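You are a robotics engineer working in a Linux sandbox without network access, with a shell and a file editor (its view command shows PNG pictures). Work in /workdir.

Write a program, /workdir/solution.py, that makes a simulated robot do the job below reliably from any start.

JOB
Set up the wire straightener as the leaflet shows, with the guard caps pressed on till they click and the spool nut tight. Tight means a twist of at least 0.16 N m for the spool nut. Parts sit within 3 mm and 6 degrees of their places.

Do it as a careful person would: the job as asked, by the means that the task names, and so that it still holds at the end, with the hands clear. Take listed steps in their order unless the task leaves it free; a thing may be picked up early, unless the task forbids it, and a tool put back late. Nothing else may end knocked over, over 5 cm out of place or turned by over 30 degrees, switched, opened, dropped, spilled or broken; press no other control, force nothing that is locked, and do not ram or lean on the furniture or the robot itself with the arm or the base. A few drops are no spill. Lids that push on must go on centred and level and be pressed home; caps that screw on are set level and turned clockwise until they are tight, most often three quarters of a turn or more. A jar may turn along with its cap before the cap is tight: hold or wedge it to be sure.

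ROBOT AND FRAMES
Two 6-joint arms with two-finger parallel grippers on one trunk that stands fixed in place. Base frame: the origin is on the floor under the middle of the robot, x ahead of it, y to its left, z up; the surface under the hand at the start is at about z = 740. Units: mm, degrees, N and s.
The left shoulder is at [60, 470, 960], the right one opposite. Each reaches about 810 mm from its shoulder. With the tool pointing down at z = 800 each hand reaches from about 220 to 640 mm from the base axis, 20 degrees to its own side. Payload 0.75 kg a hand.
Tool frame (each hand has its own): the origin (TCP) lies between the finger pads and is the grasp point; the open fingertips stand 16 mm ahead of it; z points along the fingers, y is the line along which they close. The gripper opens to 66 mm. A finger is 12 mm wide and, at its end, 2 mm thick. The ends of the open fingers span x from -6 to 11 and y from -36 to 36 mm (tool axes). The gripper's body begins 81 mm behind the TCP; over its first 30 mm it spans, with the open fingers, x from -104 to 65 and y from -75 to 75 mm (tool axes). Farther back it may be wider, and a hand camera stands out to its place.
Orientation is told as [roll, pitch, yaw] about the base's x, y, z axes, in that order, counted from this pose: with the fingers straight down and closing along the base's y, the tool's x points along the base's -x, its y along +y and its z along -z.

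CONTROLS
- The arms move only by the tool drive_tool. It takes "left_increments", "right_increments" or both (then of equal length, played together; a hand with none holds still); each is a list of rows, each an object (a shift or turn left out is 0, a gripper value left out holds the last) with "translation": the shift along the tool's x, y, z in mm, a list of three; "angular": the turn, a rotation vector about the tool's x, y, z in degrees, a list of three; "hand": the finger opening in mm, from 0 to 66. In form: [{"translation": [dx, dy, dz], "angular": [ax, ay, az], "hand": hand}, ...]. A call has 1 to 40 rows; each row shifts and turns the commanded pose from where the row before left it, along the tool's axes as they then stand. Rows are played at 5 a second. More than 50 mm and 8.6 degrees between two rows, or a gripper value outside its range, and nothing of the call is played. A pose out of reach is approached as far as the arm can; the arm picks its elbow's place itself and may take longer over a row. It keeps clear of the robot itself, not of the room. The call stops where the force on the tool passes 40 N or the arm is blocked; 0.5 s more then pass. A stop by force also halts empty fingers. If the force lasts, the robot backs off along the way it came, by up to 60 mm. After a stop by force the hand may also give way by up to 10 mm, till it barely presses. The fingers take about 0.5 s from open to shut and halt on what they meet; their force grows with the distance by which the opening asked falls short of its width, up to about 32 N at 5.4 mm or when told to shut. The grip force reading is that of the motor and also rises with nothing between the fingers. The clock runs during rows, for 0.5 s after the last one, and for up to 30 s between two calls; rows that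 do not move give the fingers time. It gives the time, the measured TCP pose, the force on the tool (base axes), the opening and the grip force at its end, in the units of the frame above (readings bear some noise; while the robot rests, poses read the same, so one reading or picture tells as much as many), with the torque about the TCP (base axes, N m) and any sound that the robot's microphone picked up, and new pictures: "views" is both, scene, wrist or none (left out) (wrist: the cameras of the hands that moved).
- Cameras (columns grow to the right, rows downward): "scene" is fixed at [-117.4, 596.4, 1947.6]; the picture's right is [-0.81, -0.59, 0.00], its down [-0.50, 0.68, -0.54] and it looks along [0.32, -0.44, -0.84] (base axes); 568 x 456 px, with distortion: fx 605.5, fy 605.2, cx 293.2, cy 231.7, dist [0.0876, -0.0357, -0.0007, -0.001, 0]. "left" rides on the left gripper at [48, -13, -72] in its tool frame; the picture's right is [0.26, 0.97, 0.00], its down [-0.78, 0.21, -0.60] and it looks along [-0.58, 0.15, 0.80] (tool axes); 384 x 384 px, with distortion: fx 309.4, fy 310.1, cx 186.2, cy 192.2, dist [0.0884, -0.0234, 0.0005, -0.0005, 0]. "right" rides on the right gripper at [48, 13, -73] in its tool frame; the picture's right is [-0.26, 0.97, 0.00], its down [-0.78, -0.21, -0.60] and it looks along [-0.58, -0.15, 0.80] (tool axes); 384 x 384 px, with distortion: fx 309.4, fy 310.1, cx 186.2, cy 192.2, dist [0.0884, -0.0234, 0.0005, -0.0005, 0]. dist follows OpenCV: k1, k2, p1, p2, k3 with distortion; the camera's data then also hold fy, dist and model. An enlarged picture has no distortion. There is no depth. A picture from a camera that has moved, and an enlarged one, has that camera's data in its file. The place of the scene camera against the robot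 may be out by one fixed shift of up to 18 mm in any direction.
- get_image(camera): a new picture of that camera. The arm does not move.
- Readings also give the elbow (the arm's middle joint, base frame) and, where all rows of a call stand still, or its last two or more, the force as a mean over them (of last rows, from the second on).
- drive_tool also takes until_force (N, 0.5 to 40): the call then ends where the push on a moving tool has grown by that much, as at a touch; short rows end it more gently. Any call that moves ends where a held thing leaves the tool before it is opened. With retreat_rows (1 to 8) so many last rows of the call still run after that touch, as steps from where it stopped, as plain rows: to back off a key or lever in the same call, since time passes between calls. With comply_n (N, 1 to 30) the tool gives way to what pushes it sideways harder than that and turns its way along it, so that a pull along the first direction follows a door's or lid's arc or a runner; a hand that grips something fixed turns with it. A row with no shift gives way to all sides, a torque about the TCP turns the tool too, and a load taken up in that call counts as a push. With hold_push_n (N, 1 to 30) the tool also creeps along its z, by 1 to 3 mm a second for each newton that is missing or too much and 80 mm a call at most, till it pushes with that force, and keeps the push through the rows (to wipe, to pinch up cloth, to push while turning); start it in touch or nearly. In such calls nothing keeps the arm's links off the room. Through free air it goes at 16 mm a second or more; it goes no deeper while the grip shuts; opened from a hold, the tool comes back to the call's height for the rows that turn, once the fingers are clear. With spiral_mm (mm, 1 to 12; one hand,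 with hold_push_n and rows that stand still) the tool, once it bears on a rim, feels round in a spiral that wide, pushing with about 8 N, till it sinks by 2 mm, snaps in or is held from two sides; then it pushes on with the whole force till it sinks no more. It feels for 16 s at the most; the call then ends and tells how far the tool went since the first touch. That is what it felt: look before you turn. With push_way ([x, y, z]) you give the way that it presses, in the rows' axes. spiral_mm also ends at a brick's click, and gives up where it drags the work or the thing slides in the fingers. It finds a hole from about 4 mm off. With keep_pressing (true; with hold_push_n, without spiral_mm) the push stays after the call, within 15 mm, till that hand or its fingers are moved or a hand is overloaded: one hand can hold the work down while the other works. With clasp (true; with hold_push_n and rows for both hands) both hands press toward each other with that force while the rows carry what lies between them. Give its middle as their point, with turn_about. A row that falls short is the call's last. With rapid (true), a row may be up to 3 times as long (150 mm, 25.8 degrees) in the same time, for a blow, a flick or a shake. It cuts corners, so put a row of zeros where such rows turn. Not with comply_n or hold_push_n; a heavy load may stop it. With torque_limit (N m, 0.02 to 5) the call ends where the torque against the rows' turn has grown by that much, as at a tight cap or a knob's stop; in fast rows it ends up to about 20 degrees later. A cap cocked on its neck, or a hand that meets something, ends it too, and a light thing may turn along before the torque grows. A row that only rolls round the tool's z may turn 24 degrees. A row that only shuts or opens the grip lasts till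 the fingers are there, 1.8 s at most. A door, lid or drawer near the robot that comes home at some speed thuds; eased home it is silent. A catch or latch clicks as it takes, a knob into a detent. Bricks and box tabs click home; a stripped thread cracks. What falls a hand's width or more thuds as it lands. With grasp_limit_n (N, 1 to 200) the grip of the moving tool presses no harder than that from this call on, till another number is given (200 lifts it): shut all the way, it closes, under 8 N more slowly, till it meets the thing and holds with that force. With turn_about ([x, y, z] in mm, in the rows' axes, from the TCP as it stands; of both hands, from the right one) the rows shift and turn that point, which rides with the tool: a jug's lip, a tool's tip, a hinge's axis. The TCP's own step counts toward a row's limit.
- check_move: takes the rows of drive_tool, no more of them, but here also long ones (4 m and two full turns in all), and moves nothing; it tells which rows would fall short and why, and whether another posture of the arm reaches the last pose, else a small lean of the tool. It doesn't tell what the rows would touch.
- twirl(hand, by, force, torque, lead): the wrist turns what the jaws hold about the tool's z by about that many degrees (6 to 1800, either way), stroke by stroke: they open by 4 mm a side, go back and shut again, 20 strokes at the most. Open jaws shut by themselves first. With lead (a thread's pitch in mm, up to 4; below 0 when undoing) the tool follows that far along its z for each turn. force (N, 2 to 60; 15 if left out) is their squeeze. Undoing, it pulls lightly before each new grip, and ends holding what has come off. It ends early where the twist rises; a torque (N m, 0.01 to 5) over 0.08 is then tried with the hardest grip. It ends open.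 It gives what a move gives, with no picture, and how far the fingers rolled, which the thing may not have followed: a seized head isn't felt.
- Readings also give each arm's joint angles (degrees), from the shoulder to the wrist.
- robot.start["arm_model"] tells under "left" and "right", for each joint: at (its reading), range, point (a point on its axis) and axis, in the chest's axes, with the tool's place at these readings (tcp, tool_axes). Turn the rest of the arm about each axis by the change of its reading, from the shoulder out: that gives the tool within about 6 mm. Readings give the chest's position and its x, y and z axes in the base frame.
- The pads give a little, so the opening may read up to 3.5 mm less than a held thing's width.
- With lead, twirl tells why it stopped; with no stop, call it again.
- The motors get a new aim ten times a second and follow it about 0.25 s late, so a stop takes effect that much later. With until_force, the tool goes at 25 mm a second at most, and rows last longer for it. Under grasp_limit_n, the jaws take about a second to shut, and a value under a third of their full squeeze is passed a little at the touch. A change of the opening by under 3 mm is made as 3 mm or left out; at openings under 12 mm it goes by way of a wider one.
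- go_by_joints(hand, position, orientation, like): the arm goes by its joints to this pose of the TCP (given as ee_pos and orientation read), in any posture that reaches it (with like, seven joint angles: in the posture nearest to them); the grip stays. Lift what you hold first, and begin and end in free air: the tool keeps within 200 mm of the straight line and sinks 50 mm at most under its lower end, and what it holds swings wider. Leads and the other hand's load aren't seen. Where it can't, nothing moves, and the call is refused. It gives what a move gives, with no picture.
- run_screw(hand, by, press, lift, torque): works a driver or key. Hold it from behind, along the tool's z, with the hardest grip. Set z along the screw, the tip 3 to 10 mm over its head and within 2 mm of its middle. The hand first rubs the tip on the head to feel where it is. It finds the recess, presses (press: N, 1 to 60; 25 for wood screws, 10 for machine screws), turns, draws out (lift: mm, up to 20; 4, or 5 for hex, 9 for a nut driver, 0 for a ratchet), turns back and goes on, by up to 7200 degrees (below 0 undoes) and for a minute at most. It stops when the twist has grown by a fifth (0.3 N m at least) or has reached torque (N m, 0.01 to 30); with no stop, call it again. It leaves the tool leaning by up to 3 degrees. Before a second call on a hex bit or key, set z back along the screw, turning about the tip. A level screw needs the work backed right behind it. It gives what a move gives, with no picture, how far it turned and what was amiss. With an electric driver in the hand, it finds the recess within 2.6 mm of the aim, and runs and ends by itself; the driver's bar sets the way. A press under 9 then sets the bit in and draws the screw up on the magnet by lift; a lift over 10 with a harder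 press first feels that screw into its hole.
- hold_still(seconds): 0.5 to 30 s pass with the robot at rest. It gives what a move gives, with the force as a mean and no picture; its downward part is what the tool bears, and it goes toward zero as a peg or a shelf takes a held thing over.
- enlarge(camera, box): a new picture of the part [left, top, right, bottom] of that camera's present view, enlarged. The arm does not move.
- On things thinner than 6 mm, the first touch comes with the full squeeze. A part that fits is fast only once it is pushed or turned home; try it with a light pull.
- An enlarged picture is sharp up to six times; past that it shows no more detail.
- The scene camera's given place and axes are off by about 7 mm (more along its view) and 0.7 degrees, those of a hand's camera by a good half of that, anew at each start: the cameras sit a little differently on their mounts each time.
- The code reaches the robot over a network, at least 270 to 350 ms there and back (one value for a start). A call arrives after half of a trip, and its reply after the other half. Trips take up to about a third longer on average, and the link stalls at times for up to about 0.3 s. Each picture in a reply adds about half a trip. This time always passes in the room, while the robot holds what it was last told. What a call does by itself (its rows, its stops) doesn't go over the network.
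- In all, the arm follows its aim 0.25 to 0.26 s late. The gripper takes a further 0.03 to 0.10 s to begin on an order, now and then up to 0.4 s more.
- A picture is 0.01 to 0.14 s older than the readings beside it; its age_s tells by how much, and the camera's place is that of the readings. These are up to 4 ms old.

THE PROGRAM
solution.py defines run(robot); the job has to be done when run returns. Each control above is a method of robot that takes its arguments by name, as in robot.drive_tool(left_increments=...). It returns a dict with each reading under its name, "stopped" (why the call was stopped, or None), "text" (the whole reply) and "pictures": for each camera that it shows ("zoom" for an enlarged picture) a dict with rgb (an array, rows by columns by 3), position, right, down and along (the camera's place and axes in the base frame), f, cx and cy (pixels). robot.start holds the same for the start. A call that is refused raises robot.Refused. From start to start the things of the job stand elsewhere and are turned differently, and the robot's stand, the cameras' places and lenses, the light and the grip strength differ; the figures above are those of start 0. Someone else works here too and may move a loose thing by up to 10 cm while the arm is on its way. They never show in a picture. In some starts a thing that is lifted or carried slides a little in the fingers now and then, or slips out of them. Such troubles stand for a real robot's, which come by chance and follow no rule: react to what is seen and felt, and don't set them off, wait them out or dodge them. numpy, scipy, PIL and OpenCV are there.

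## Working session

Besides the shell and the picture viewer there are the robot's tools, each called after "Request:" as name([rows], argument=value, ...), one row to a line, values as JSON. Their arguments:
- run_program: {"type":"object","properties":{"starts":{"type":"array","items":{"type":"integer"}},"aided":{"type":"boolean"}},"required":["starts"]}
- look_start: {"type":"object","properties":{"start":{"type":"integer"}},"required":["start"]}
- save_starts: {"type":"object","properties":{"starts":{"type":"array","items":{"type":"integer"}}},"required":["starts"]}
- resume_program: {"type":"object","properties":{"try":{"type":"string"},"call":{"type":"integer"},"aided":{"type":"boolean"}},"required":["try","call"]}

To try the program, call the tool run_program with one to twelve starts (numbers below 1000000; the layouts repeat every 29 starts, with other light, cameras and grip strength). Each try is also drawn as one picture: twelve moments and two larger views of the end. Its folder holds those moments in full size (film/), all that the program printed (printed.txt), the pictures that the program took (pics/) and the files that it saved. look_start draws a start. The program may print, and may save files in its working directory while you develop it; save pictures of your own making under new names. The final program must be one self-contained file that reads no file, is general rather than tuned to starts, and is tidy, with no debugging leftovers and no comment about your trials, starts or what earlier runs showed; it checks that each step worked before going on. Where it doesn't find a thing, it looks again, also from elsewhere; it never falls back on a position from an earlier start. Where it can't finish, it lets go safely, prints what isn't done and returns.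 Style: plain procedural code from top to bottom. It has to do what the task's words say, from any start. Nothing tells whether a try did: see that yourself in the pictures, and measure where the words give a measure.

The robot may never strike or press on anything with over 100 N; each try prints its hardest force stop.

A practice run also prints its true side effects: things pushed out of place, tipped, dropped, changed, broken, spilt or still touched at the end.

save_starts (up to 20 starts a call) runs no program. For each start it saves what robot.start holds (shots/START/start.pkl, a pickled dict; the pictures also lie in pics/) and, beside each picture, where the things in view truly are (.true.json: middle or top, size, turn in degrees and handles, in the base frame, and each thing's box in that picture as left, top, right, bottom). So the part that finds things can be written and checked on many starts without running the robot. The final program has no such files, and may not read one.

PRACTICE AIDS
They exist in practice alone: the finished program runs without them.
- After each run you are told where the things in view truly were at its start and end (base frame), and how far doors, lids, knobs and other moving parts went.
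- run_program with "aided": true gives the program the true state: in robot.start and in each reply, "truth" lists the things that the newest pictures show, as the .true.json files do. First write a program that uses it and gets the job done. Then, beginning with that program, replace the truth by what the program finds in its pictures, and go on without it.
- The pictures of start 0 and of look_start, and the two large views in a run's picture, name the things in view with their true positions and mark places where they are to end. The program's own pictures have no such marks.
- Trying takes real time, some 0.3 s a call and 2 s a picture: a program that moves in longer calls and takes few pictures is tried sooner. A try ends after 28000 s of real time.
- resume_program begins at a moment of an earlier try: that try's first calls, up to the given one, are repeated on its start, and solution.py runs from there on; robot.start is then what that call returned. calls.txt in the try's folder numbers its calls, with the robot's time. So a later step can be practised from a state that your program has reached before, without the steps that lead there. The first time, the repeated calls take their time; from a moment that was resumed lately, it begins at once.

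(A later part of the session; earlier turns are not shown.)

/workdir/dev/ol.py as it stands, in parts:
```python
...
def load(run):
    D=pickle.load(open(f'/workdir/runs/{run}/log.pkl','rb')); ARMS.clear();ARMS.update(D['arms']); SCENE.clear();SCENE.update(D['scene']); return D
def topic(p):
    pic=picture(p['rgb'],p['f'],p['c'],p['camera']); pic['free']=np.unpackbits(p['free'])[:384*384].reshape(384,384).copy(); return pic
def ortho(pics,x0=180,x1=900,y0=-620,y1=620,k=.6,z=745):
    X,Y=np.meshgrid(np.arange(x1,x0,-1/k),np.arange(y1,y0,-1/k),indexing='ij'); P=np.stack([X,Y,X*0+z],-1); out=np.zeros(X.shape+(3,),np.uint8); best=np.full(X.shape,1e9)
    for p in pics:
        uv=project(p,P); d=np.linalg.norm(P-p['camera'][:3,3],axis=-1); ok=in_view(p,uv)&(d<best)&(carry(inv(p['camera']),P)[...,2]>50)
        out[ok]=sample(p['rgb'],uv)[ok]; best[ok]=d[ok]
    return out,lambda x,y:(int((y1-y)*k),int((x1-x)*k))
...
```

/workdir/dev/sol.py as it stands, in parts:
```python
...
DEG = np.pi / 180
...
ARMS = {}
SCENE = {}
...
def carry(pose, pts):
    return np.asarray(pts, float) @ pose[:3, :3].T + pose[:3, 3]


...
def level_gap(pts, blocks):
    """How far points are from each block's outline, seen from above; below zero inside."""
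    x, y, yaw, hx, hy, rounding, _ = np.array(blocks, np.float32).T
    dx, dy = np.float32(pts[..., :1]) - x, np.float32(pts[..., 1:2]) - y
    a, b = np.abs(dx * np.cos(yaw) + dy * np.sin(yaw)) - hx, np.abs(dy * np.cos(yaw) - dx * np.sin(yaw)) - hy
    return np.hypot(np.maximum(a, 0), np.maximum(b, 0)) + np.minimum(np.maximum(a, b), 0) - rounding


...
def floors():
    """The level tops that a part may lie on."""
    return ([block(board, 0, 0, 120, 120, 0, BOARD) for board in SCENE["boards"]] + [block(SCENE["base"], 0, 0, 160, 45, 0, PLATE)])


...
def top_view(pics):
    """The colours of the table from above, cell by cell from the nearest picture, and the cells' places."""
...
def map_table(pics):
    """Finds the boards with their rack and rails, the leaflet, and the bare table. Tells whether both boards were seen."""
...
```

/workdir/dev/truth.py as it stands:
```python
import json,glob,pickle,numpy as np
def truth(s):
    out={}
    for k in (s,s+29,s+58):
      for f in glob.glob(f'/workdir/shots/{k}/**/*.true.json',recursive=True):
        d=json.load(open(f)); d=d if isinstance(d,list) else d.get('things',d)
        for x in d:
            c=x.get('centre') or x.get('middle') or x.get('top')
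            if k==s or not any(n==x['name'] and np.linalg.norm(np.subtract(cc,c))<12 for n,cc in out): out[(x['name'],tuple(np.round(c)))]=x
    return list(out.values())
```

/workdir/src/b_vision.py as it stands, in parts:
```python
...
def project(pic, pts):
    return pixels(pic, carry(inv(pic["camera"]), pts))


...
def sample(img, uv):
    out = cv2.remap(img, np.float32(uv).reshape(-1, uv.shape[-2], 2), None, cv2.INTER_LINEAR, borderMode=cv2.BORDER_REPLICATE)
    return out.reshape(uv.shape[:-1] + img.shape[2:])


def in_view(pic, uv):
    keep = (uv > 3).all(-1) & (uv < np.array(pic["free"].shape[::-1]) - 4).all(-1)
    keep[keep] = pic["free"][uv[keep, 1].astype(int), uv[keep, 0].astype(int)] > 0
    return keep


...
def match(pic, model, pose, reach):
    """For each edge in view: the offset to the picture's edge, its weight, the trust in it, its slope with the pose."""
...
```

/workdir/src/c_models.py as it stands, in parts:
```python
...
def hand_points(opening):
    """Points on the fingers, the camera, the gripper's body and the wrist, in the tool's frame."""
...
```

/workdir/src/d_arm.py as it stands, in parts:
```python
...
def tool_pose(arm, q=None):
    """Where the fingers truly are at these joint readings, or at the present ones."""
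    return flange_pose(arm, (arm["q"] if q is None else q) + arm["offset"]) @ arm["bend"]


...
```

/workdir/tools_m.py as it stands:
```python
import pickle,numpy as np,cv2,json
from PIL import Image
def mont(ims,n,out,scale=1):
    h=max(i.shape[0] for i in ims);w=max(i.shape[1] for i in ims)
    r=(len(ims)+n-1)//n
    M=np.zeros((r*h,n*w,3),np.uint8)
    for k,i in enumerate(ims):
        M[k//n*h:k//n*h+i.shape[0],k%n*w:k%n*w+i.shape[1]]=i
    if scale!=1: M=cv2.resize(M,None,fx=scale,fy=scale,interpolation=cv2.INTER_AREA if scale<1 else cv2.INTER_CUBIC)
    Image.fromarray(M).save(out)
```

```bash
cd /workdir && grep -v -E "scan|view|calibrate|spot|mount" runs/016_start21/trace.txt | cut -c1-150 | awk '/=====/{n++} n>=8' ; tail -3 runs/016_start13/printed.txt; tail -5 runs/016_start13/trace.txt
```

```text
[271 502] ===== guard [32.   0.  35.2]
[273 508] examine 91 guard 0.98 [-2.2  1.7  0.4] 0 gap 11.3
[273 508] plan right 5.5 tilt 6 > 6 lift 0 seat
[275 512] take [0.8 1.1 0.3] [276 514] width -1.0
[279 520] held 92 0.89 [ 0.4 -0.  -0.7] [0.2 0.2 0.1]
[280 520] base 93 0.95 11 [ 0.5 -0.1 -0.   0.   0.   0. ]
[284 525] ready [ 0.6 -0.5  0.3]
[285 527] feel 0 [-0.8 -0.9 -4.4] [-4.6 -4.7  3.2]
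[286 528] down [ 0.3  0.1 -0. ] [-3.3 -2.8  3.7]
[290 534] base 94 0.81 228 [-0.5 -0.  -0.4  0.1 -0.2 -0.2]
[292 536] placed 95 0.84 [-0.7  0.7 -0.2  0.  -0.1  0.1]
[292 536] ===== cap [-40.   18.   46.2]
[292 536] NO PLAN
[292 536] NO PLAN
[297 548] NO PLAN
[297 548] NO PLAN
[301 565] NO PLAN
[305 576] NO PLAN
[305 576] NO PLAN
[308 592] FAILED cap
[308 592] ===== cap [104.  -18.   46.2]
[308 592] NO PLAN
[312 601] NO PLAN
[312 601] NO PLAN
[316 615] NO PLAN
[320 626] NO PLAN
[320 626] NO PLAN
[324 641] NO PLAN
[328 652] FAILED cap
[328 652] ===== ring [-125.    0.    5.]
[330 667] examine 122 ring 1.23 [-3.5 -0.6 -0.3] 1 gap -2.8
[330 667] plan left 8.3 tilt 1 > 0 lift 10 seat
[335 677] take [1.9 0.8 0.5] [336 679] width -2.4
[339 688] held 123 0.90 [ 0.2  0.2 -0.2] [ 0.2 -0.4  0. ]
[340 688] base 124 0.76 183 [ 0.7 -0.   0.5 -0.  -0.2  0.1]
[341 690] ready [ 0.5 -0.3 -0.4]
[342 692] feel 0 [-1.5  1.4 -3.9] [-0.8  2.3  2.8]
[343 694] down [-1.   0.2  0.6] [ 1.1 -1.1  5. ]
[347 699] base 125 0.80 253 [-0.2 -0.5 -0.4 -0.3 -0.  -0. ]
[349 700] placed 126 0.77 [ 0.1  0.  -0.5  0.3 -0.7 -0. ]
[349 700] ===== spool [-125.    0.   27.]
[351 710] examine 127 spool 1.20 [-3.5 -1.8 -0.9] 1 gap -3.8
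[351 710] plan left 6.3 tilt 18 > 18 lift 0 seat
[355 719] take [0.7 0.4 0.7] [356 720] width -1.2
[359 730] held 128 0.82 [0.4 0.  0.3] [0.3 0.1 0.1]
[360 730] base 129 0.77 165 [ 0.  -0.   0.1 -0.1  0.  -0.1]
[361 732] ready [0.4 0.1 0.1]
[362 733] feel 0 [-1.5 -0.8 -5. ] [0.7 0.  2.3]
[363 736] down [-0.5 -0.1  0.5] [ 0.9 -0.4  5.6]
[367 740] base 130 0.81 195 [-0.3  0.2  0.3 -0.1 -0.3  0. ]
[369 742] placed 131 0.73 [-0.1 -0.6  0.6 -0.1  0.3  0. ]
[369 742] ===== nut [-125.    0.   52.]
[378 761] examine 136 nut 1.10 [-1.5  0.4 -4.8] 1 gap -2.4
[378 761] plan left 5.8 tilt 1 > 1 lift 10 seat
[383 770] take [1.5 0.6 1.5] [384 771] width -0.7
[387 781] held 137 0.77 [ 0.9  0.1 -0.9] [-0.3 -0.6  0. ]
[388 781] base 138 0.79 123 [ 0.3  0.3 -0.4  0.1  0.2  0.2]
[389 784] ready [-0.3 -0.4 -0.8]
[390 785] feel 0 [-0.7  0.2 -2.5] [-4.3  3.6  2.2]
[391 786] feel 0 [-0.1 -0.  -4.5] [-2.   1.8  3.3]
[395 791] base 139 0.85 271 [-0.1 -0.4 -0.1  0.2 -0.  -0.2]
[397 792] placed 140 0.73 [-0.8 -0.4 10.6  0.5 -0.9  0. ]
[397 792] strokes left 252 tilt 8
[399 796] base 141 0.61 82 [-0.   0.2 -0.1 -0.3  0.  -0.2]
[401 797] placed 142 0.68 [-0.5 -1.6 10.2  1.5 -0.5  0. ]
[407 818] stroke [0.14 0.07] 26.0 [-0.4 -0.3 -2. ] None
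[416 844] stroke [0.09 0.02] 27.9 [-0.1 -0.2 -0.2] None
[425 870] stroke [0.07 0.06] 26.0 [-0.5 -0.3 -1.2] None
[429 878] base 143 0.60 78 [ 0.3  0.1  0.6 -0.   0.   0. ]
[431 880] placed 144 0.71 [-1.  -2.2  7.5  2.  -0.7 -0. ]
[437 900] stroke [0.11 0.04] 27.7 [ 0.3 -0.1 -0.7] None
[444 924] stroke [0.08 0.04] 26.0 [-0.6 -0.3 -1. ] None
[453 957] stroke [0.09 0.1 ] 27.7 [-2.6 -0.6 -1.8] None
[457 966] base 145 0.66 86 [-0.3 -0.7 -0.5 -0.1  0.   0.3]
[459 968] placed 146 0.72 [-0.7 -2.1  4.9  2.4 -0.3 -0. ]
[465 992] stroke [0.   0.04] 26.0 [ 0.1 -0.2 -1.9] None
[474 1020] stroke [0.1 0.1] 27.7 [-0.5 -0.2 -1.6] None
[482 1049] stroke [0.11 0.12] 21.6 [13.4  2.4  1.2] None
[486 1058] base 147 0.70 89 [-0.1 -0.8  0.5 -0.  -0.   0.1]
[488 1060] placed 148 0.74 [-0.8 -1.4  2.1  0.9  0.8  0. ]
[492 1072] stroke [0.71] 26.2 [ 1.7  0.8 -0. ] None
[496 1081] base 149 0.71 91 [-0.1 -0.1 -0.3 -0.  -0.1 -0.1]
[498 1083] placed 150 0.73 [-0.4 -1.5  2.4  0.7  0.7  0. ]
[500 1089] END None
[500 1089] real 2007
[481 905] base 146 0.92 79 [ 1.1 -0.8  0.1 -0.1 -0.  -0.1]
[483 907] placed 147 0.78 [-0.9 -1.2  7.6  1.5 -0.5  0. ]
[489 927] stroke [0.02 0.1 ] 26.1 [-1.6 -1.  -2.5] None
[496 951] stroke [0.02 0.07] 27.8 [-0.7 -1.1 -0. ] None
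[503 975] stroke [0.03 0.1 ] 25.8 [-0.3 -1.  -0. ] None
```

View /workdir/runs/016_start25/film.png

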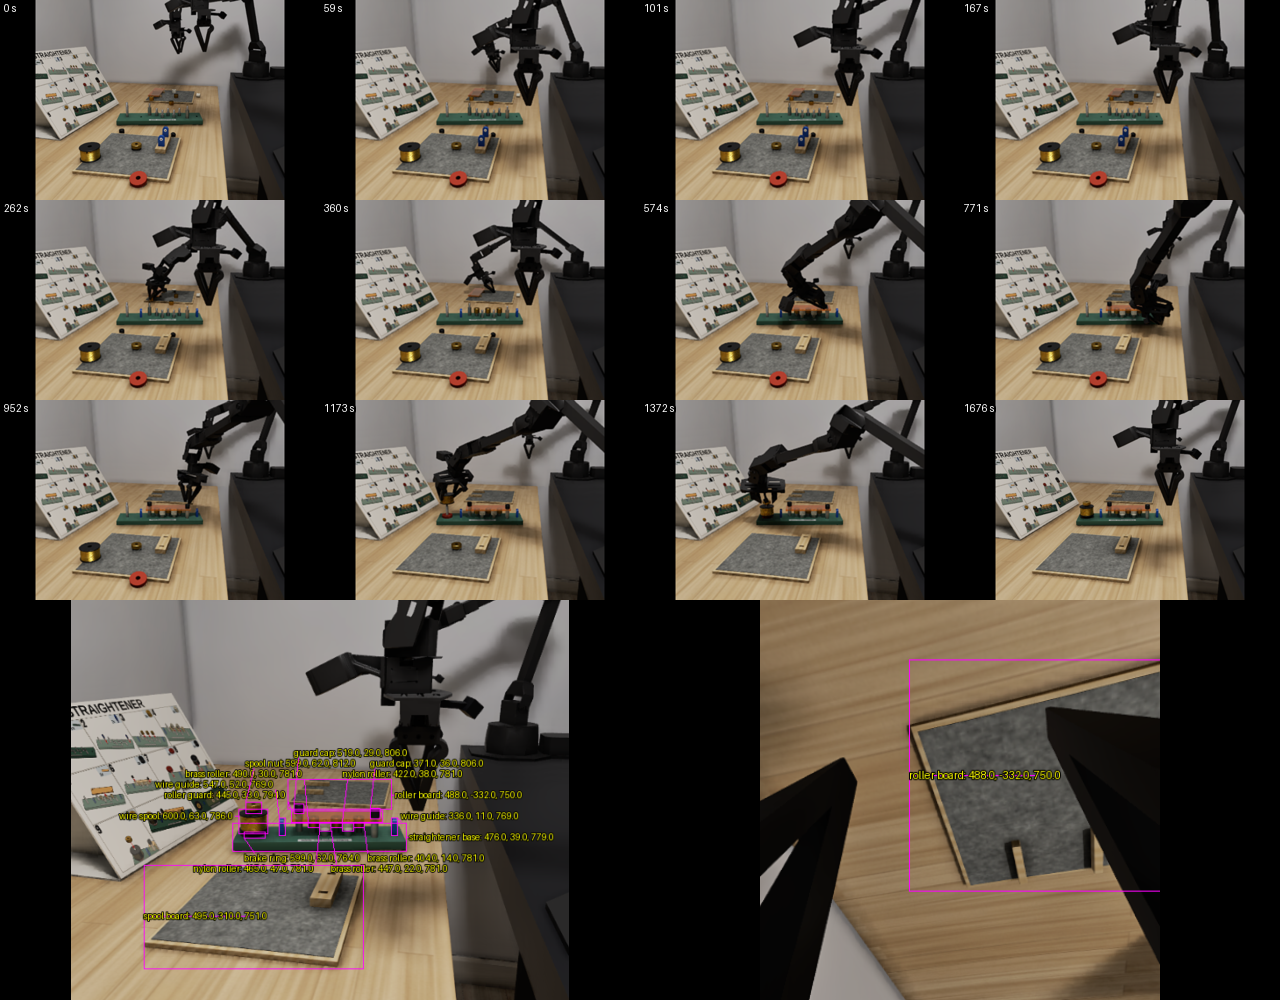

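```bash
cd /workdir && ls -la runs/016_start13/ | head -20; cat runs/016_start13/printed.txt | tail; tail -3 runs/016_start13/calls.txt | cut -c1-200; free -m; cat /sys/fs/cgroup/memory.max /sys/fs/cgroup/memory.events /sys/fs/cgroup/memory.peak 2>/dev/null; nproc
```

```text
total 1348
drwxr-xr-x  4 agent agent    4096 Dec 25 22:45 .
drwxr-xr-x 38 agent agent    4096 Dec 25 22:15 ..
-rw-r--r--  1 agent agent   11057 Jan  1  1970 calls.txt
drwxr-xr-x  2 agent agent    4096 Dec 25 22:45 film
-rw-r--r--  1 agent agent 1249078 Jan  1  1970 film.png
drwxr-xr-x  2 agent agent   12288 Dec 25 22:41 pics
-rw-r--r--  1 agent agent       0 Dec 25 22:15 printed.txt
-rw-r--r--  1 agent agent   77096 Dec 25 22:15 solution.py
-rw-r--r--  1 agent agent   12750 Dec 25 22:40 trace.txt
505 978.2 s drive_tool
506 983.7 s drive_tool
507 984.1 s enlarge
               total        used        free      shared  buff/cache   available
Mem:            3984         360        3586          13         259        3624
Swap:              0           0           0
2
```

```bash
cd /workdir && grep -v -E "scan|view|calibrate|spot|mount" runs/016_start8/trace.txt | cut -c1-150 | awk '/=====/{n++} n>=9 && n<=10' 
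```

```text
[305 544] ===== cap [-40.   18.   46.2]
[308 563] examine 91 cap 1.09 [-0.7 -1.6  0.5] 179 gap -2.6
[308 563] plan left 24.8 tilt 47 > 42 lift 0 [230. -64. 749.]
[310 577] take [-0.7  1.  -0.3] [311 579] width -1.0
[314 587] held 92 0.94 [ 0.5  0.1 -1.5] [-0.  -0.3  0. ]
[316 597] set down [ 0.4 -7.6 77.4]
[321 612] examine 93 cap 1.12 [  0.2  -0.6 -81.1] 89 gap -3.7
[323 623] examine 94 cap 1.04 [-2.1 -0.1  1.7] 90 gap -2.0
[323 623] plan right 11.2 tilt 42 > 48 lift 3 seat
[327 632] take [0.3 0.4 1.1] [328 634] width -1.2
[331 641] held 95 0.86 [ 0.4  0.1 -4.2] [0.8 3.3 0.7]
[332 641] base 96 0.97 54 [ 0.4  0.4  0.4 -0.3  0.2  0.4]
[336 647] ready [ 1.4  0.5 -0.1]
[337 648] feel 0 [-0.4 -1.4 -4.2] [ -2.2 -13.4   5.4]
[338 650] down [0.1 0.2 0.8] [-1.3 -3.1  3.6]
[339 651] HEARD snap
[339 651] press 8 [ 0.5 -0.6  2.4] [ 2.2  1.  18.6] snap
[340 652] HEARD pop
[341 654] HEARD snap
[344 657] placed 97 0.85 [ 0.4  0.1 -1.1 -0.1 -0.2 -0. ]
[344 657] ===== cap [104.  -18.   46.2]
[347 673] examine 98 cap -0.77 [0. 0. 0.] 0 gap -3.0
[352 688] examine 101 cap 1.08 [-1.7 -0.5  0.6] 1 gap -2.3
[354 693] examine 102 cap 1.10 [-0.6  0.1 -1. ] 1 gap -3.4
[356 698] examine 103 cap 1.06 [-0.2  0.2  0.1] 2 gap -3.3
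[356 698] plan left 11.2 tilt 31 > 30 lift 3 seat
[363 712] take [ 3.9 -1.5 27.5] [364 714] width -18.0
[368 725] examine 104 cap 0.90 [ 0.1 -1.8  0.7] 1 gap -2.5
[370 731] examine 105 cap 0.95 [ 0.6 -0.   0.2] 1 gap -2.3
[372 736] examine 106 cap 0.91 [-0.2  0.  -0.1] 0 gap -2.2
[372 736] plan left 10.3 tilt 37 > 36 lift 3 seat
[379 747] take [-1.   0.6  1.8] [380 748] width -1.2
[383 756] held 107 0.91 [ 0.3  0.2 -1.2] [ 0.1  1.1 -0. ]
[384 756] base 108 0.84 37 [-2.1 -0.7 -0.3  0.1  0.  -0.4]
[388 762] ready [-3.3 -2.9 -8.8]
[389 764] feel 0 [-3.9 -2.  -7.1] [ 11.2 -15.6   5.1]
[392 767] held 109 0.61 [ 0.5  0.1 -0.9] [-2.   0.5  1.5]
[393 767] base 110 0.94 43 [ 3.1  0.6  0.9  0.1 -0.1  0. ]
[397 773] ready [ 4.5 -0.1  0.8]
[398 775] feel 0 [ 0.4  2.6 -2.4] [ 11.2 -18.3  -5.4]
[399 776] feel 0 [ 0.   2.7 -4.4] [ 2.8 -3.6  3.3]
[400 777] down [-0.5  2.8  1. ] [-5.1  7.7  2.8]
[401 779] press 8 [-1.6  4.2  1.6] [  6.1 -10.1  11.7] None
[402 780] press 13 [-4.4  8.3 -3.3] [  7.9 -10.6  13. ] None
[403 782] press 18 [-4.9  9.  -3.5] [  7.  -10.7  17.6] None
[404 783] press 23 [-6.2 11.5 -3.5] [ 14.2 -23.   18.9] None
[405 784] STOPPED drive_tool stopped in row 3 (left hand): the force on the tool passed its limit at 40 N (the readings
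[405 784] press 28 [-6.7 12.6 -3. ] [ 2.7 -2.5 -1.7] None
[406 786] STOPPED drive_tool stopped in row 2 (left hand): the force on the tool passed its limit at 52 N (the readings
[407 787] STOPPED drive_tool stopped in row 3 (left hand): the force on the tool passed its limit at 40 N (the readings
[409 790] HEARD pop
[410 792] put aside 2.4888229683858687
[416 810] examine 111 cap 0.21 [-10.    6.1  -0.2] 32 gap 1.9
[423 836] examine 116 cap 0.99 [-2.  -1.1 -0.3] 88 gap -2.4
[423 836] plan right 13.1 tilt 34 > 54 lift 3 seat
[429 847] take [-0.5 -1.8 -0.9] [430 849] width -1.4
[433 855] held 117 0.83 [-1.1 -0.2 -1.4] [0.1 0.4 0.1]
[434 855] base 118 0.86 83 [ 0.1 -0.8 -0.3 -0.4  0.1  0.3]
[436 859] ready [ 0.1 -0.7 -0.1]
[437 860] feel 0 [ 0.  -0.5 -4.5] [1.6 1.7 2.7]
[438 861] down [0.7 0.4 1. ] [ 0.4 -2.6  3.3]
[439 863] HEARD snap
[439 863] press 8 [ 0.4 -0.4 -0.2] [ 7.9  6.3 15.9] snap
[444 868] placed 119 0.82 [-0.1  0.1 -0.4  0.   0.1 -0. ]
```

```bash
cd /workdir && cat > tmp/t1.py <<'E'
from ol import *
D=load(sys.argv[1])
for n in map(int,sys.argv[2:]):
    c,o,r,a=D['log'][n-1]
    h=[k for k in o if 'increments' in k]; h=h[0].split('_')[0] if h else o.get('hand',o.get('camera'))
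    t=r['text']; import re
    extra=[l for l in t.split('\n') if not re.match(r'(left|right|chest|clock)',l)]
    print(n,c,h,len(o.get(h+'_increments',[])),'pos',r.get(h+'_ee_pos'),'cmd',np.round(a[h]['command'][:3,3],1),'q',np.round(np.array(a[h]['q'])/DEG),r.get(h+'_joint angles'),'F',r.get(h+'_wrist_force'),'sag',np.round(a[h]['sag']/DEG,1),[e[:260] for e in extra])
E
./py tmp/t1.py 016_start8 313 315 316 317 356 357 359 360 361 362 363 382 385 386 387 388 389
```

```text
313 drive_tool left 31 pos [211.6, -69.3, 832.7] cmd [211.3 -75.5 784.1] q [-88.  48.  68.  46.  68.  69.] [88.1, 48.4, 0.0, 68.0, -46.2, 67.5, -69.5] F [-0.9, -3.3, 4.5] sag [-0.   0.  -0.  -0.2  0.   0. ] []
315 drive_tool left 13 pos [212.1, -73.1, 832.0] cmd [212.7 -79.4 765.5] q [-88.  49.  67.  46.  67.  70.] [88.0, 49.0, 0.0, 67.0, -46.3, 67.5, -69.6] F [-0.7, 4.1, 4.0] sag [ 0.   0.6 -0.6  0.4 -0.6 -0.6] []
316 drive_tool left 27 pos [213.1, -77.3, 833.3] cmd [213.5 -82.1 755.8] q [-88.  49.  67.  47.  67.  69.] [88.0, 49.2, 0.0, 66.7, -47.0, 66.9, -68.9] F [-0.3, -2.5, 3.7] sag [ 0.   1.2 -1.1  1.  -1.2 -1.2] []
317 drive_tool left 2 pos [212.8, -76.9, 832.8] cmd [213.5 -82.1 755.8] q [-88.  49.  67.  47.  67.  69.] [88.0, 49.2, 0.0, 66.7, -47.0, 66.9, -68.9] F [-0.3, 9.0, 4.3] sag [ 0.   1.2 -1.1  1.  -1.2 -1.2] []
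356 enlarge left 0 pos None cmd [429.4 452.9 750.6] q [ 11.  25. 106. -28.  67. -51.] None F None sag [-0.2  4.8  0.7 -2.1 -4.8  1.3] ['4.48 times; it has an f, cx and cy of its own']
357 drive_tool left 4 pos [430.6, 455.6, 820.8] cmd [431.7 454.3 737.2] q [ 11.  27. 106. -28.  66. -50.] [-11.1, 27.5, 0.0, 105.5, 28.0, 65.9, 50.0] F [3.3, 0.6, 4.2] sag [-0.2  4.8  0.7 -2.1 -4.8  1.3] []
359 drive_tool left 3 pos [433.5, 456.8, 811.4] cmd [435.3 454.  729.8] q [ 12.  29. 106. -29.  64. -48.] [-11.5, 28.8, 0.0, 105.6, 29.2, 64.3, 48.2] F [1.4, 0.6, 4.7] sag [-0.1  6.   0.3 -3.3 -6.   2.5] []
360 drive_tool left 3 pos [435.0, 457.9, 807.7] cmd [436.5 451.1 725.9] q [ 12.  29. 106. -29.  63. -48.] [-11.5, 29.2, 0.0, 105.7, 29.2, 63.3, 47.4] F [0.5, 0.9, 3.6] sag [-0.3  6.6  0.1 -3.6 -6.6  3.1] []
361 drive_tool left 10 pos [435.0, 454.5, 786.9] cmd [435.7 450.3 703.8] q [ 11.  32. 106. -30.  60. -46.] [-11.0, 31.8, 0.0, 106.1, 30.0, 60.3, 46.0] F [2.0, 1.1, 5.0] sag [-0.5  7.2 -0.2 -4.  -7.2  3.7] []
362 drive_tool left 2 pos [434.3, 453.6, 786.2] cmd [435.7 451.9 703.8] q [ 11.  32. 106. -30.  60. -46.] [-10.9, 31.8, 0.0, 106.2, 30.0, 60.1, 46.4] F [2.6, 1.4, 4.6] sag [-0.5  7.2 -0.2 -4.  -7.2  3.7] []
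363 drive_tool left 2 pos [434.4, 454.0, 780.4] cmd [439.7 454.5 700.6] q [ 11.  33. 106. -30.  60. -45.] [-11.0, 32.7, 0.0, 106.2, 30.4, 59.5, 45.4] F [-6.2, -1.6, 4.8] sag [-0.3  7.8 -0.8 -4.2 -7.8  4.3] []
382 drive_tool left 27 pos [399.4, -106.0, 821.2] cmd [ 395.6 -116.3  731. ] q [-58.  53.  57.  -7.  36.   7.] [58.4, 53.4, 0.0, 56.9, 6.5, 36.1, -6.7] F [-3.9, 10.0, 21.1] sag [-0.3 13.6 -3.2 -6.3 -7.4  9. ] []
385 drive_tool left 3 pos [402.7, -110.4, 823.9] cmd [ 398.2 -124.5  751.9] q [-59.  53.  57.  -6.  33.   7.] [58.5, 53.3, 0.0, 57.4, 5.7, 33.4, -6.6] F [-1.6, 6.7, 11.2] sag [-0.5 13.  -3.8 -5.7 -7.4  8.4] []
386 drive_tool left 1 pos [403.4, -112.3, 824.9] cmd [ 397.2 -125.8  756.1] q [-59.  53.  58.  -5.  32.   6.] [58.7, 53.3, 0.0, 57.6, 5.0, 32.3, -6.2] F [3.0, -0.8, 7.2] sag [-0.7 12.4 -3.2 -5.1 -8.   7.8] []
387 drive_tool left 1 pos [404.0, -113.4, 825.4] cmd [ 396.5 -125.3  759.3] q [-59.  53.  58.  -5.  32.   6.] [58.7, 53.3, 0.0, 57.8, 5.1, 31.6, -6.4] F [11.1, -14.1, 1.6] sag [-0.8 11.8 -2.6 -4.5 -8.1  7.2] []
388 drive_tool left 1 pos [402.9, -111.5, 824.4] cmd [ 394.7 -123.1  760.8] q [-59.  53.  58.  -4.  32.   5.] [58.8, 53.1, 0.0, 58.1, 4.3, 32.1, -5.6] F [6.5, -8.3, -2.8] sag [-0.9 11.2 -2.  -3.9 -7.8  6.6] []
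389 drive_tool left 3 pos [402.2, -110.6, 823.1] cmd [ 392.8 -118.5  748.1] q [-59.  53.  59.  -4.  31.   5.] [58.9, 52.6, 0.0, 59.4, 3.5, 30.6, -5.1] F [11.2, -15.6, 5.1] sag [-1.  10.6 -1.5 -3.3 -7.8  6. ] []
```

```bash
cd /workdir && cat > tmp/t2.py <<'E'
from ol import *
D=load('016_start8')
print(D['log'][312][2]['text'][:1500])
arm=ARMS['left']; q=D['log'][315][3]['left']['q']; P=tool_pose(arm,q); pts=carry(P,hand_points(18)); print(P); print(pts[np.argsort(pts[:,0]+pts[:,2])[:8]])
D=load('016_start21')
print(SCENE['fixtures'])
for p in SCENE['parts']: print(p['kind'],p['pose'][:3,3],p['seat'] is not None)
for p in D['pics']:
    if 292<=p['call']<=310: print(p['call'],[(round(f[0],2),np.round(f[1][:3,3])) for f in p['fits']][:2])
E
./py tmp/t2.py; grep scan runs/016_start21/trace.txt | grep cap
```

```text
clock: 587.1
left_ee_pos: [211.6, -69.3, 832.7]
left_orientation: [4.9, 41.8, -175.7]
left_wrist_force: [-0.9, -3.3, 4.5]
left_ft_torque: [0.25, 0.0, 0.24]
left_gripper_width: 17.0
left_finger_force: 33.3
left_joint angles: [88.1, 48.4, 0.0, 68.0, -46.2, 67.5, -69.5]
left_elbow: [69.1, 206.0, 1115.1]
left hand out of reach, approached as far as the arm can: row 29 (row 29: the arm would meet the robot's body; short by 18.0 mm and 0.0 degrees)
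right_ee_pos: [297.2, -402.1, 953.0]
right_orientation: [1.0, 1.3, -3.4]
right_wrist_force: [1.6, 0.1, -0.2]
right_ft_torque: [0.02, -0.04, -0.03]
right_gripper_width: 66.0
right_finger_force: 0.1
right_joint angles: [14.8, -16.6, 0.0, 128.4, 1.4, 69.2, 17.7]
right_elbow: [33.1, -476.9, 1264.9]
left joints allow a turn about the tool's z of: [30.0, -20.0]
chest position: [0.1, 0.0, 959.9]
chest axes: [[1.0, 0.0, 0.0], [0.0, 1.0, 0.0], [0.0, 0.0, 1.0]]
[[  0.74  -0.01   0.67 220.41]
 [  0.02  -1.    -0.03 -71.61]
 [  0.67   0.03  -0.74 832.88]
 [  0.     0.     0.     1.  ]]
[[  20.08  -19.1   851.2 ]
 [  19.85  -44.09  852.07]
 [  19.63  -69.07  852.94]
 [  19.4   -94.06  853.81]
 [  19.17 -119.04  854.68]
 [  78.63  -25.28  833.05]
 [  78.42  -47.76  833.84]
 [  78.22  -70.25  834.62]]
[(np.float64(324.5115723651933), np.float64(260.47498728818965), np.float64(-0.017453292519943295), 17, 60, 0, 763), (400, np.float64(-826.4283555213815), 0, 900, 200, 0, 2000), (np.float64(468.341187481572), np.float64(-377.86484136272884), np.float64(-0.12217304763960307), 41, 6, 0, 761), (np.float64(478.5782123276044), np.float64(-294.4909646248578), np.float64(-0.12217304763960307), 41, 6, 0, 761), (np.float64(1134.0), np.float64(-420.0), 0, 200, 20, 0, 860), (np.float64(1164.0), np.float64(-420.0), 0, 200, 20, 0, 1015), (np.float64(1076.0), np.float64(-380.0), 0, 200, 20, 0, 860), (np.float64(1106.0), np.float64(-380.0), 0, 200, 20, 0, 1015), (np.float64(1076.0), np.float64(-340.0), 0, 200, 20, 0, 860), (np.float64(1106.0), np.float64(-340.0), 0, 200, 20, 0, 1015), (np.float64(1082.0), np.float64(-300.0), 0, 200, 20, 0, 860), (np.float64(1112.0), np.float64(-300.0), 0, 200, 20, 0, 1015), (np.float64(922.0), np.float64(-260.0), 0, 200, 20, 0, 860), (np.float64(952.0), np.float64(-260.0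), 0, 200, 20, 0, 1015), (np.float64(762.0), np.float64(-220.0), 0, 200, 20, 0, 860), (np.float64(792.0), np.float64(-220.0), 0, 200, 20, 0, 1015), (np.float64(762.0), np.float64(-180.0), 0, 200, 20, 0, 860), (np.float64(792.0), np.float64(-180.0), 0, 200, 20, 0, 1015), (np.float64(768.0), np.float64(-140.0), 0, 200, 20, 0, 860), (np.float64(798.0), np.float64(-140.0), 0, 200, 20, 0, 1015), (np.float64(772.0), np.float64(-100.0), 0, 200, 20, 0, 860), (np.float64(802.0), np.float64(-100.0), 0, 200, 20, 0, 1015), (np.float64(774.0), np.float64(-60.0), 0, 200, 20, 0, 860), (np.float64(804.0), np.float64(-60.0), 0, 200, 20, 0, 1015), (np.float64(780.0), np.float64(-20.0), 0, 200, 20, 0, 860), (np.float64(810.0), np.float64(-20.0), 0, 200, 20, 0, 1015), (np.float64(784.0), np.float64(20.0), 0, 200, 20, 0, 860), (np.float64(814.0), np.float64(20.0), 0, 200, 20, 0, 1015), (np.float64(788.0), np.float64(60.0), 0, 200, 20, 0, 860), (np.float64(818.0), np.float64(60.0), 0, 200, 20, 0, 1015), (np.float64(688.0), np.float64(100.0), 0, 200, 20, 0, 860), (np.float64(718.0), np.float64(100.0), 0, 200, 20, 0, 1015), (np.float64(676.0), np.float64(140.0), 0, 200, 20, 0, 860), (np.float64(706.0), np.float64(140.0), 0, 200, 20, 0, 1015), (np.float64(674.0), np.float64(180.0), 0, 200, 20, 0, 860), (np.float64(704.0), np.float64(180.0), 0, 200, 20, 0, 1015), (np.float64(736.0), np.float64(220.0), 0, 200, 20, 0, 860), (np.float64(766.0), np.float64(220.0), 0, 200, 20, 0, 1015), (np.float64(738.0), np.float64(260.0), 0, 200, 20, 0, 860), (np.float64(768.0), np.float64(260.0), 0, 200, 20, 0, 1015), (np.float64(738.0), np.float64(300.0), 0, 200, 20, 0, 860), (np.float64(768.0), np.float64(300.0), 0, 200, 20, 0, 1015), (np.float64(994.0), np.float64(340.0), 0, 200, 20, 0, 860), (np.float64(1024.0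), np.float64(340.0), 0, 200, 20, 0, 1015), (np.float64(998.0), np.float64(380.0), 0, 200, 20, 0, 860), (np.float64(1028.0), np.float64(380.0), 0, 200, 20, 0, 1015), (np.float64(1000.0), np.float64(420.0), 0, 200, 20, 0, 860), (np.float64(1030.0), np.float64(420.0), 0, 200, 20, 0, 1015)]
spool [356.97 124.88 784.3 ] True
guide [ 377.31 -142.28  758.66] True
ring [356.71 124.75 762.31] True
guide [360.74  71.88 757.58] True
guard [369.18 -31.6  793.3 ] True
brass roller [376.09  13.   779.55] True
brass roller [382.88 -74.74 779.99] True
brass roller [379.49 -30.87 779.77] True
nylon roller [356.86 -10.55 779.92] True
nylon roller [360.25 -54.42 780.14] True
cap [515.53 199.84 753.7 ] False
cap [533.47 243.98 744.77] False
nut [355.8  125.36 811.74] True
292 [(np.float64(0.84), array([371., -31., 793.])), (np.float64(0.84), array([371., -31., 793.]))]
295 []
296 [(np.float64(0.77), array([515., 200., 753.])), (np.float64(0.66), array([515., 200., 752.]))]
297 [(np.float64(0.79), array([533., 245., 744.])), (np.float64(0.65), array([532., 245., 743.]))]
299 []
300 [(np.float64(0.35), array([501., 330., 754.])), (np.float64(0.32), array([498., 331., 758.]))]
301 [(np.float64(0.73), array([533., 245., 744.])), (np.float64(0.59), array([532., 245., 743.]))]
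303 []
304 [(np.float64(0.77), array([516., 200., 753.])), (np.float64(0.66), array([515., 200., 752.]))]
305 [(np.float64(0.78), array([534., 244., 744.])), (np.float64(0.66), array([534., 244., 742.]))]
307 []
308 [(np.float64(0.69), array([533., 245., 745.])), (np.float64(0.55), array([533., 244., 744.]))]
310 []
[57 111] scan 25 cap cap [517. 201. 749.] 1 1.00
[58 111] scan 26 cap cap [533. 246. 743.] 0 1.00
[63 120] scan 30 cap cap [322. 202. 740.] 92 0.63
[64 120] scan 31 cap cap [520. 202. 753.] 1 1.04
[65 120] scan 32 cap cap [537. 247. 744.] 1 0.94
[296 548] scan 97 cap cap [515. 200. 753.] 0 0.99
[297 548] scan 98 cap cap [533. 245. 744.] 1 1.02
[300 565] scan 100 cap cap [500. 334. 759.] 91 0.58
[301 565] scan 101 cap cap [533. 245. 744.] 0 0.96
[304 576] scan 103 cap cap [516. 200. 753.] 0 1.00
[305 576] scan 104 cap cap [534. 244. 744.] 1 1.01
[308 592] scan 106 cap cap [533. 245. 745.] 1 0.91
[311 601] scan 108 cap cap [516. 200. 753.] 0 1.02
[312 601] scan 109 cap cap [534. 244. 744.] 1 1.04
[315 615] scan 111 cap cap [501. 329. 758.] 90 0.51
[316 615] scan 112 cap cap [533. 245. 744.] 1 0.91
[319 626] scan 114 cap cap [515. 200. 754.] 1 1.00
[320 626] scan 115 cap cap [534. 244. 747.] 1 1.03
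[323 641] scan 117 cap cap [500. 334. 758.] 90 0.61
[324 641] scan 118 cap cap [533. 245. 742.] 0 0.93
[327 652] scan 120 cap cap [516. 200. 754.] 1 1.03
[328 652] scan 121 cap cap [533. 244. 745.] 1 1.03
```

```bash
cd /workdir && cat > tmp/t3.py <<'E'
from ol import *
ims=[]
for run in sys.argv[1:]:
    D=load(run)
    pics=[topic(p) for p in D['pics'] if p['f']<330 and p['tool'][2,3]>950 and p['call']<110 and p['base'] is not None][-12:]
    ids=[i for i,p in enumerate(D['pics']) if p['f']<330 and p['tool'][2,3]>950 and p['call']<110 and p['base'] is not None][-12:]
    map_table(pics)
    im,px=ortho(pics,k=.5)
    for b in SCENE['fixtures']:
        if b[6]==860: cv2.line(im,px(b[0]-200,b[1]-20),px(b[0]-200,b[1]+20),(255,0,255),2)
    for s in SCENE['spots']: cv2.circle(im,px(s[0],s[1]),1,(0,0,255),-1)
    ims.append(im)
mont(ims,2,'tmp/a.png')
E
./py tmp/t3.py 016_start21 016_start8 016_start25 012_start14; ls shots/21 shots/21/pics; python -c "
import json;d=json.load(open('/workdir/shots/21/pics/000_scene.true.json'));print([x for x in (d if isinstance(d,list) else d.get('things',d)) if 'leaf' in str(x)])"
```

```text
shots/21:
pics
start.pkl

shots/21/pics:
000_left.json
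000_left.png
000_left.true.json
000_right.json
000_right.png
000_right.true.json
000_scene.json
000_scene.png
000_scene.true.json
[]
```

View /workdir/tmp/a.png

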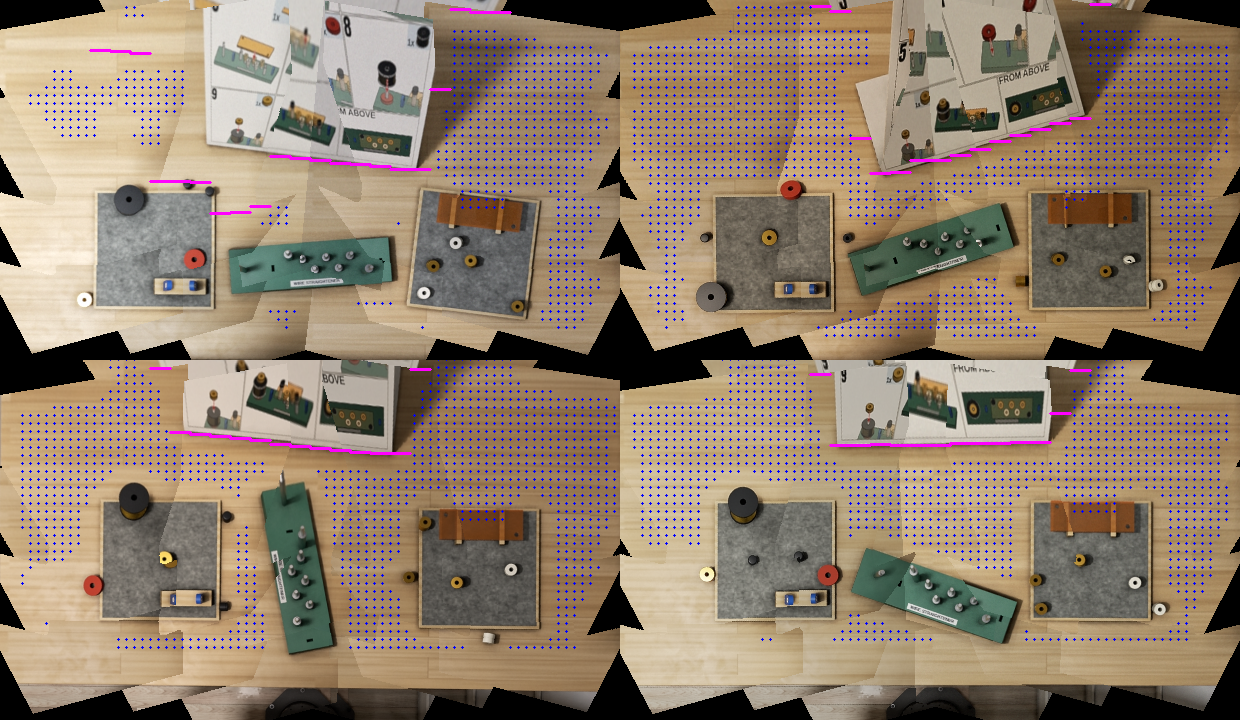

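```bash
cd /workdir && cat > tmp/t4.py <<'E'
from ol import *
ims=[]
for run in sys.argv[1:]:
    D=load(run)
    pics=[topic(p) for p in D['pics'] if p['f']<330 and p['tool'][2,3]>950 and p['call']<110 and p['base'] is not None][-12:]
    cells,col,known=top_view(pics)
    y=col[...,2]
    im=cv2.applyColorMap(np.uint8(np.clip((y+0.1)/0.6,0,1)*255),cv2.COLORMAP_JET)[...,::-1].transpose(1,0,2)[::-1,::-1]
    felt=[np.median(col[known&(level_gap(cells,[b])[...,0]<-20)],0) for b in floors()[:2]]
    print(run,felt)
    ims.append(cv2.resize(np.ascontiguousarray(im),None,fx=.65,fy=.65))
mont(ims,3,'tmp/a.png')
E
./py tmp/t4.py 016_start21 016_start8 016_start25 012_start14 011_start17 011_start2 011_start23 011_start6 011_start25
```

```text
016_start21 [array([-0.24, -0.02,  0.01], dtype=float32), array([-0.31, -0.01, -0.01], dtype=float32)]
016_start8 [array([-0.36,  0.08,  0.13], dtype=float32), array([-0.34,  0.05,  0.13], dtype=float32)]
016_start25 [array([-0.36,  0.04,  0.07], dtype=float32), array([-0.36,  0.03,  0.06], dtype=float32)]
012_start14 [array([-0.32,  0.  ,  0.06], dtype=float32), array([-0.34,  0.  ,  0.06], dtype=float32)]
011_start17 [array([-0.4 ,  0.02,  0.07], dtype=float32), array([-0.34,  0.02,  0.07], dtype=float32)]
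011_start2 [array([-0.34, -0.01,  0.04], dtype=float32), array([-0.36, -0.  ,  0.06], dtype=float32)]
011_start23 [array([-0.35,  0.02,  0.07], dtype=float32), array([-0.31,  0.03,  0.08], dtype=float32)]
011_start6 [array([-0.35,  0.01,  0.05], dtype=float32), array([-0.39, -0.01,  0.06], dtype=float32)]
011_start25 [array([-0.36,  0.04,  0.07], dtype=float32), array([-0.36,  0.03,  0.06], dtype=float32)]
```

View /workdir/tmp/a.png

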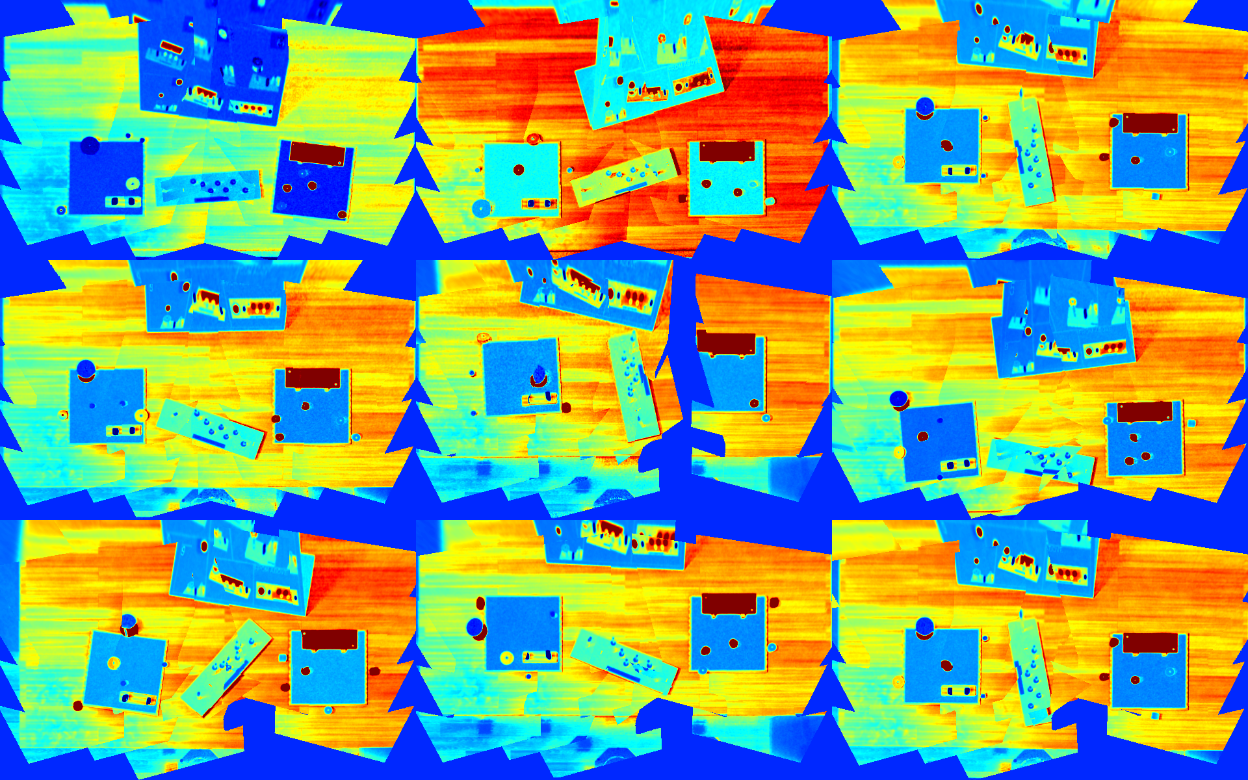

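```bash
cd /workdir && cat > tmp/t5.py <<'E'
from ol import *
for run in sys.argv[1:]:
    D=load(run)
    pics=[topic(p) for p in D['pics'] if p['f']<330 and p['tool'][2,3]>950 and p['call']<110 and p['base'] is not None][-12:]
    cells,col,known=top_view(pics)
    felt=[np.median(col[known&(level_gap(cells,[b])[...,0]<-20)],0)[1:] for b in floors()[:2]]
    out=[]
    for h in ('left','right'):
        cs=[]
        for p in D['pics'][:22]:
            if p['hand']==h and p['fits'] and p['f']<330:
                sc,pose,uv=max(p['fits'],key=lambda f:f[0])
                if sc>.65 and len(uv)>200 and abs(pose[2,3]-758)<40:
                    pic=topic(p); pts=np.array([(x,y,0) for x in range(-38,59,2) for y in (-39,-36,-33)])
                    uv=project(pic,carry(pose,pts)); ok=in_view(pic,uv)
                    if ok.sum()>20: cs.append(sample(pic['rgb'],uv[None,ok])[0])
        cs=np.vstack(cs); cs=cs[cs.mean(1)>np.percentile(cs.mean(1),50)]
        r,g,b=np.log(np.median(cs,0)+6); out.append((np.median(cs,0),np.round([r-g,g-b],2)))
    print(run,felt,out)
E
./py tmp/t5.py 016_start21 016_start8 016_start25 012_start14 011_start17 011_start2 011_start23 011_start6 | sed 's/array//g; s/, dtype=float32//g'
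```

```text
016_start21 [([-0.02,  0.01]), ([-0.01, -0.01])] [(([166.97, 169.89, 171.36]), ([-0.02, -0.01])), (([185.76, 186.16, 191.81]), ([-0.  , -0.03]))]
016_start8 [([0.08, 0.13]), ([0.05, 0.13])] [(([130.01, 121.3 , 110.33]), ([0.07, 0.09])), (([190.24, 185.62, 176.86]), ([0.02, 0.05]))]
016_start25 [([0.04, 0.07]), ([0.03, 0.06])] [(([181.43, 175.53, 171.35]), ([0.03, 0.02])), (([186.14, 183.02, 181.6 ]), ([0.02, 0.01]))]
012_start14 [([0.  , 0.06]), ([0.  , 0.06])] [(([175.28, 175.47, 172.22]), ([-0.  ,  0.02])), (([203.38, 203.66, 201.32]), ([-0.  ,  0.01]))]
011_start17 [([0.02, 0.07]), ([0.02, 0.07])] [(([158.76, 157.49, 153.93]), ([0.01, 0.02])), (([183.48, 181.5 , 177.84]), ([0.01, 0.02]))]
011_start2 [([-0.01,  0.04]), ([-0.  ,  0.06])] [(([142.78, 143.97, 143.43]), ([-0.01,  0.  ])), (([182.59, 183.04, 181.88]), ([-0.  ,  0.01]))]
011_start23 [([0.02, 0.07]), ([0.03, 0.08])] [(([161.38, 159.4 , 153.99]), ([0.01, 0.03])), (([177.09, 174.34, 169.06]), ([0.02, 0.03]))]
011_start6 [([0.01, 0.05]), ([-0.01,  0.06])] [(([178.43, 177.65, 175.76]), ([0.  , 0.01])), (([196.67, 198.44, 196.63]), ([-0.01,  0.01]))]
```

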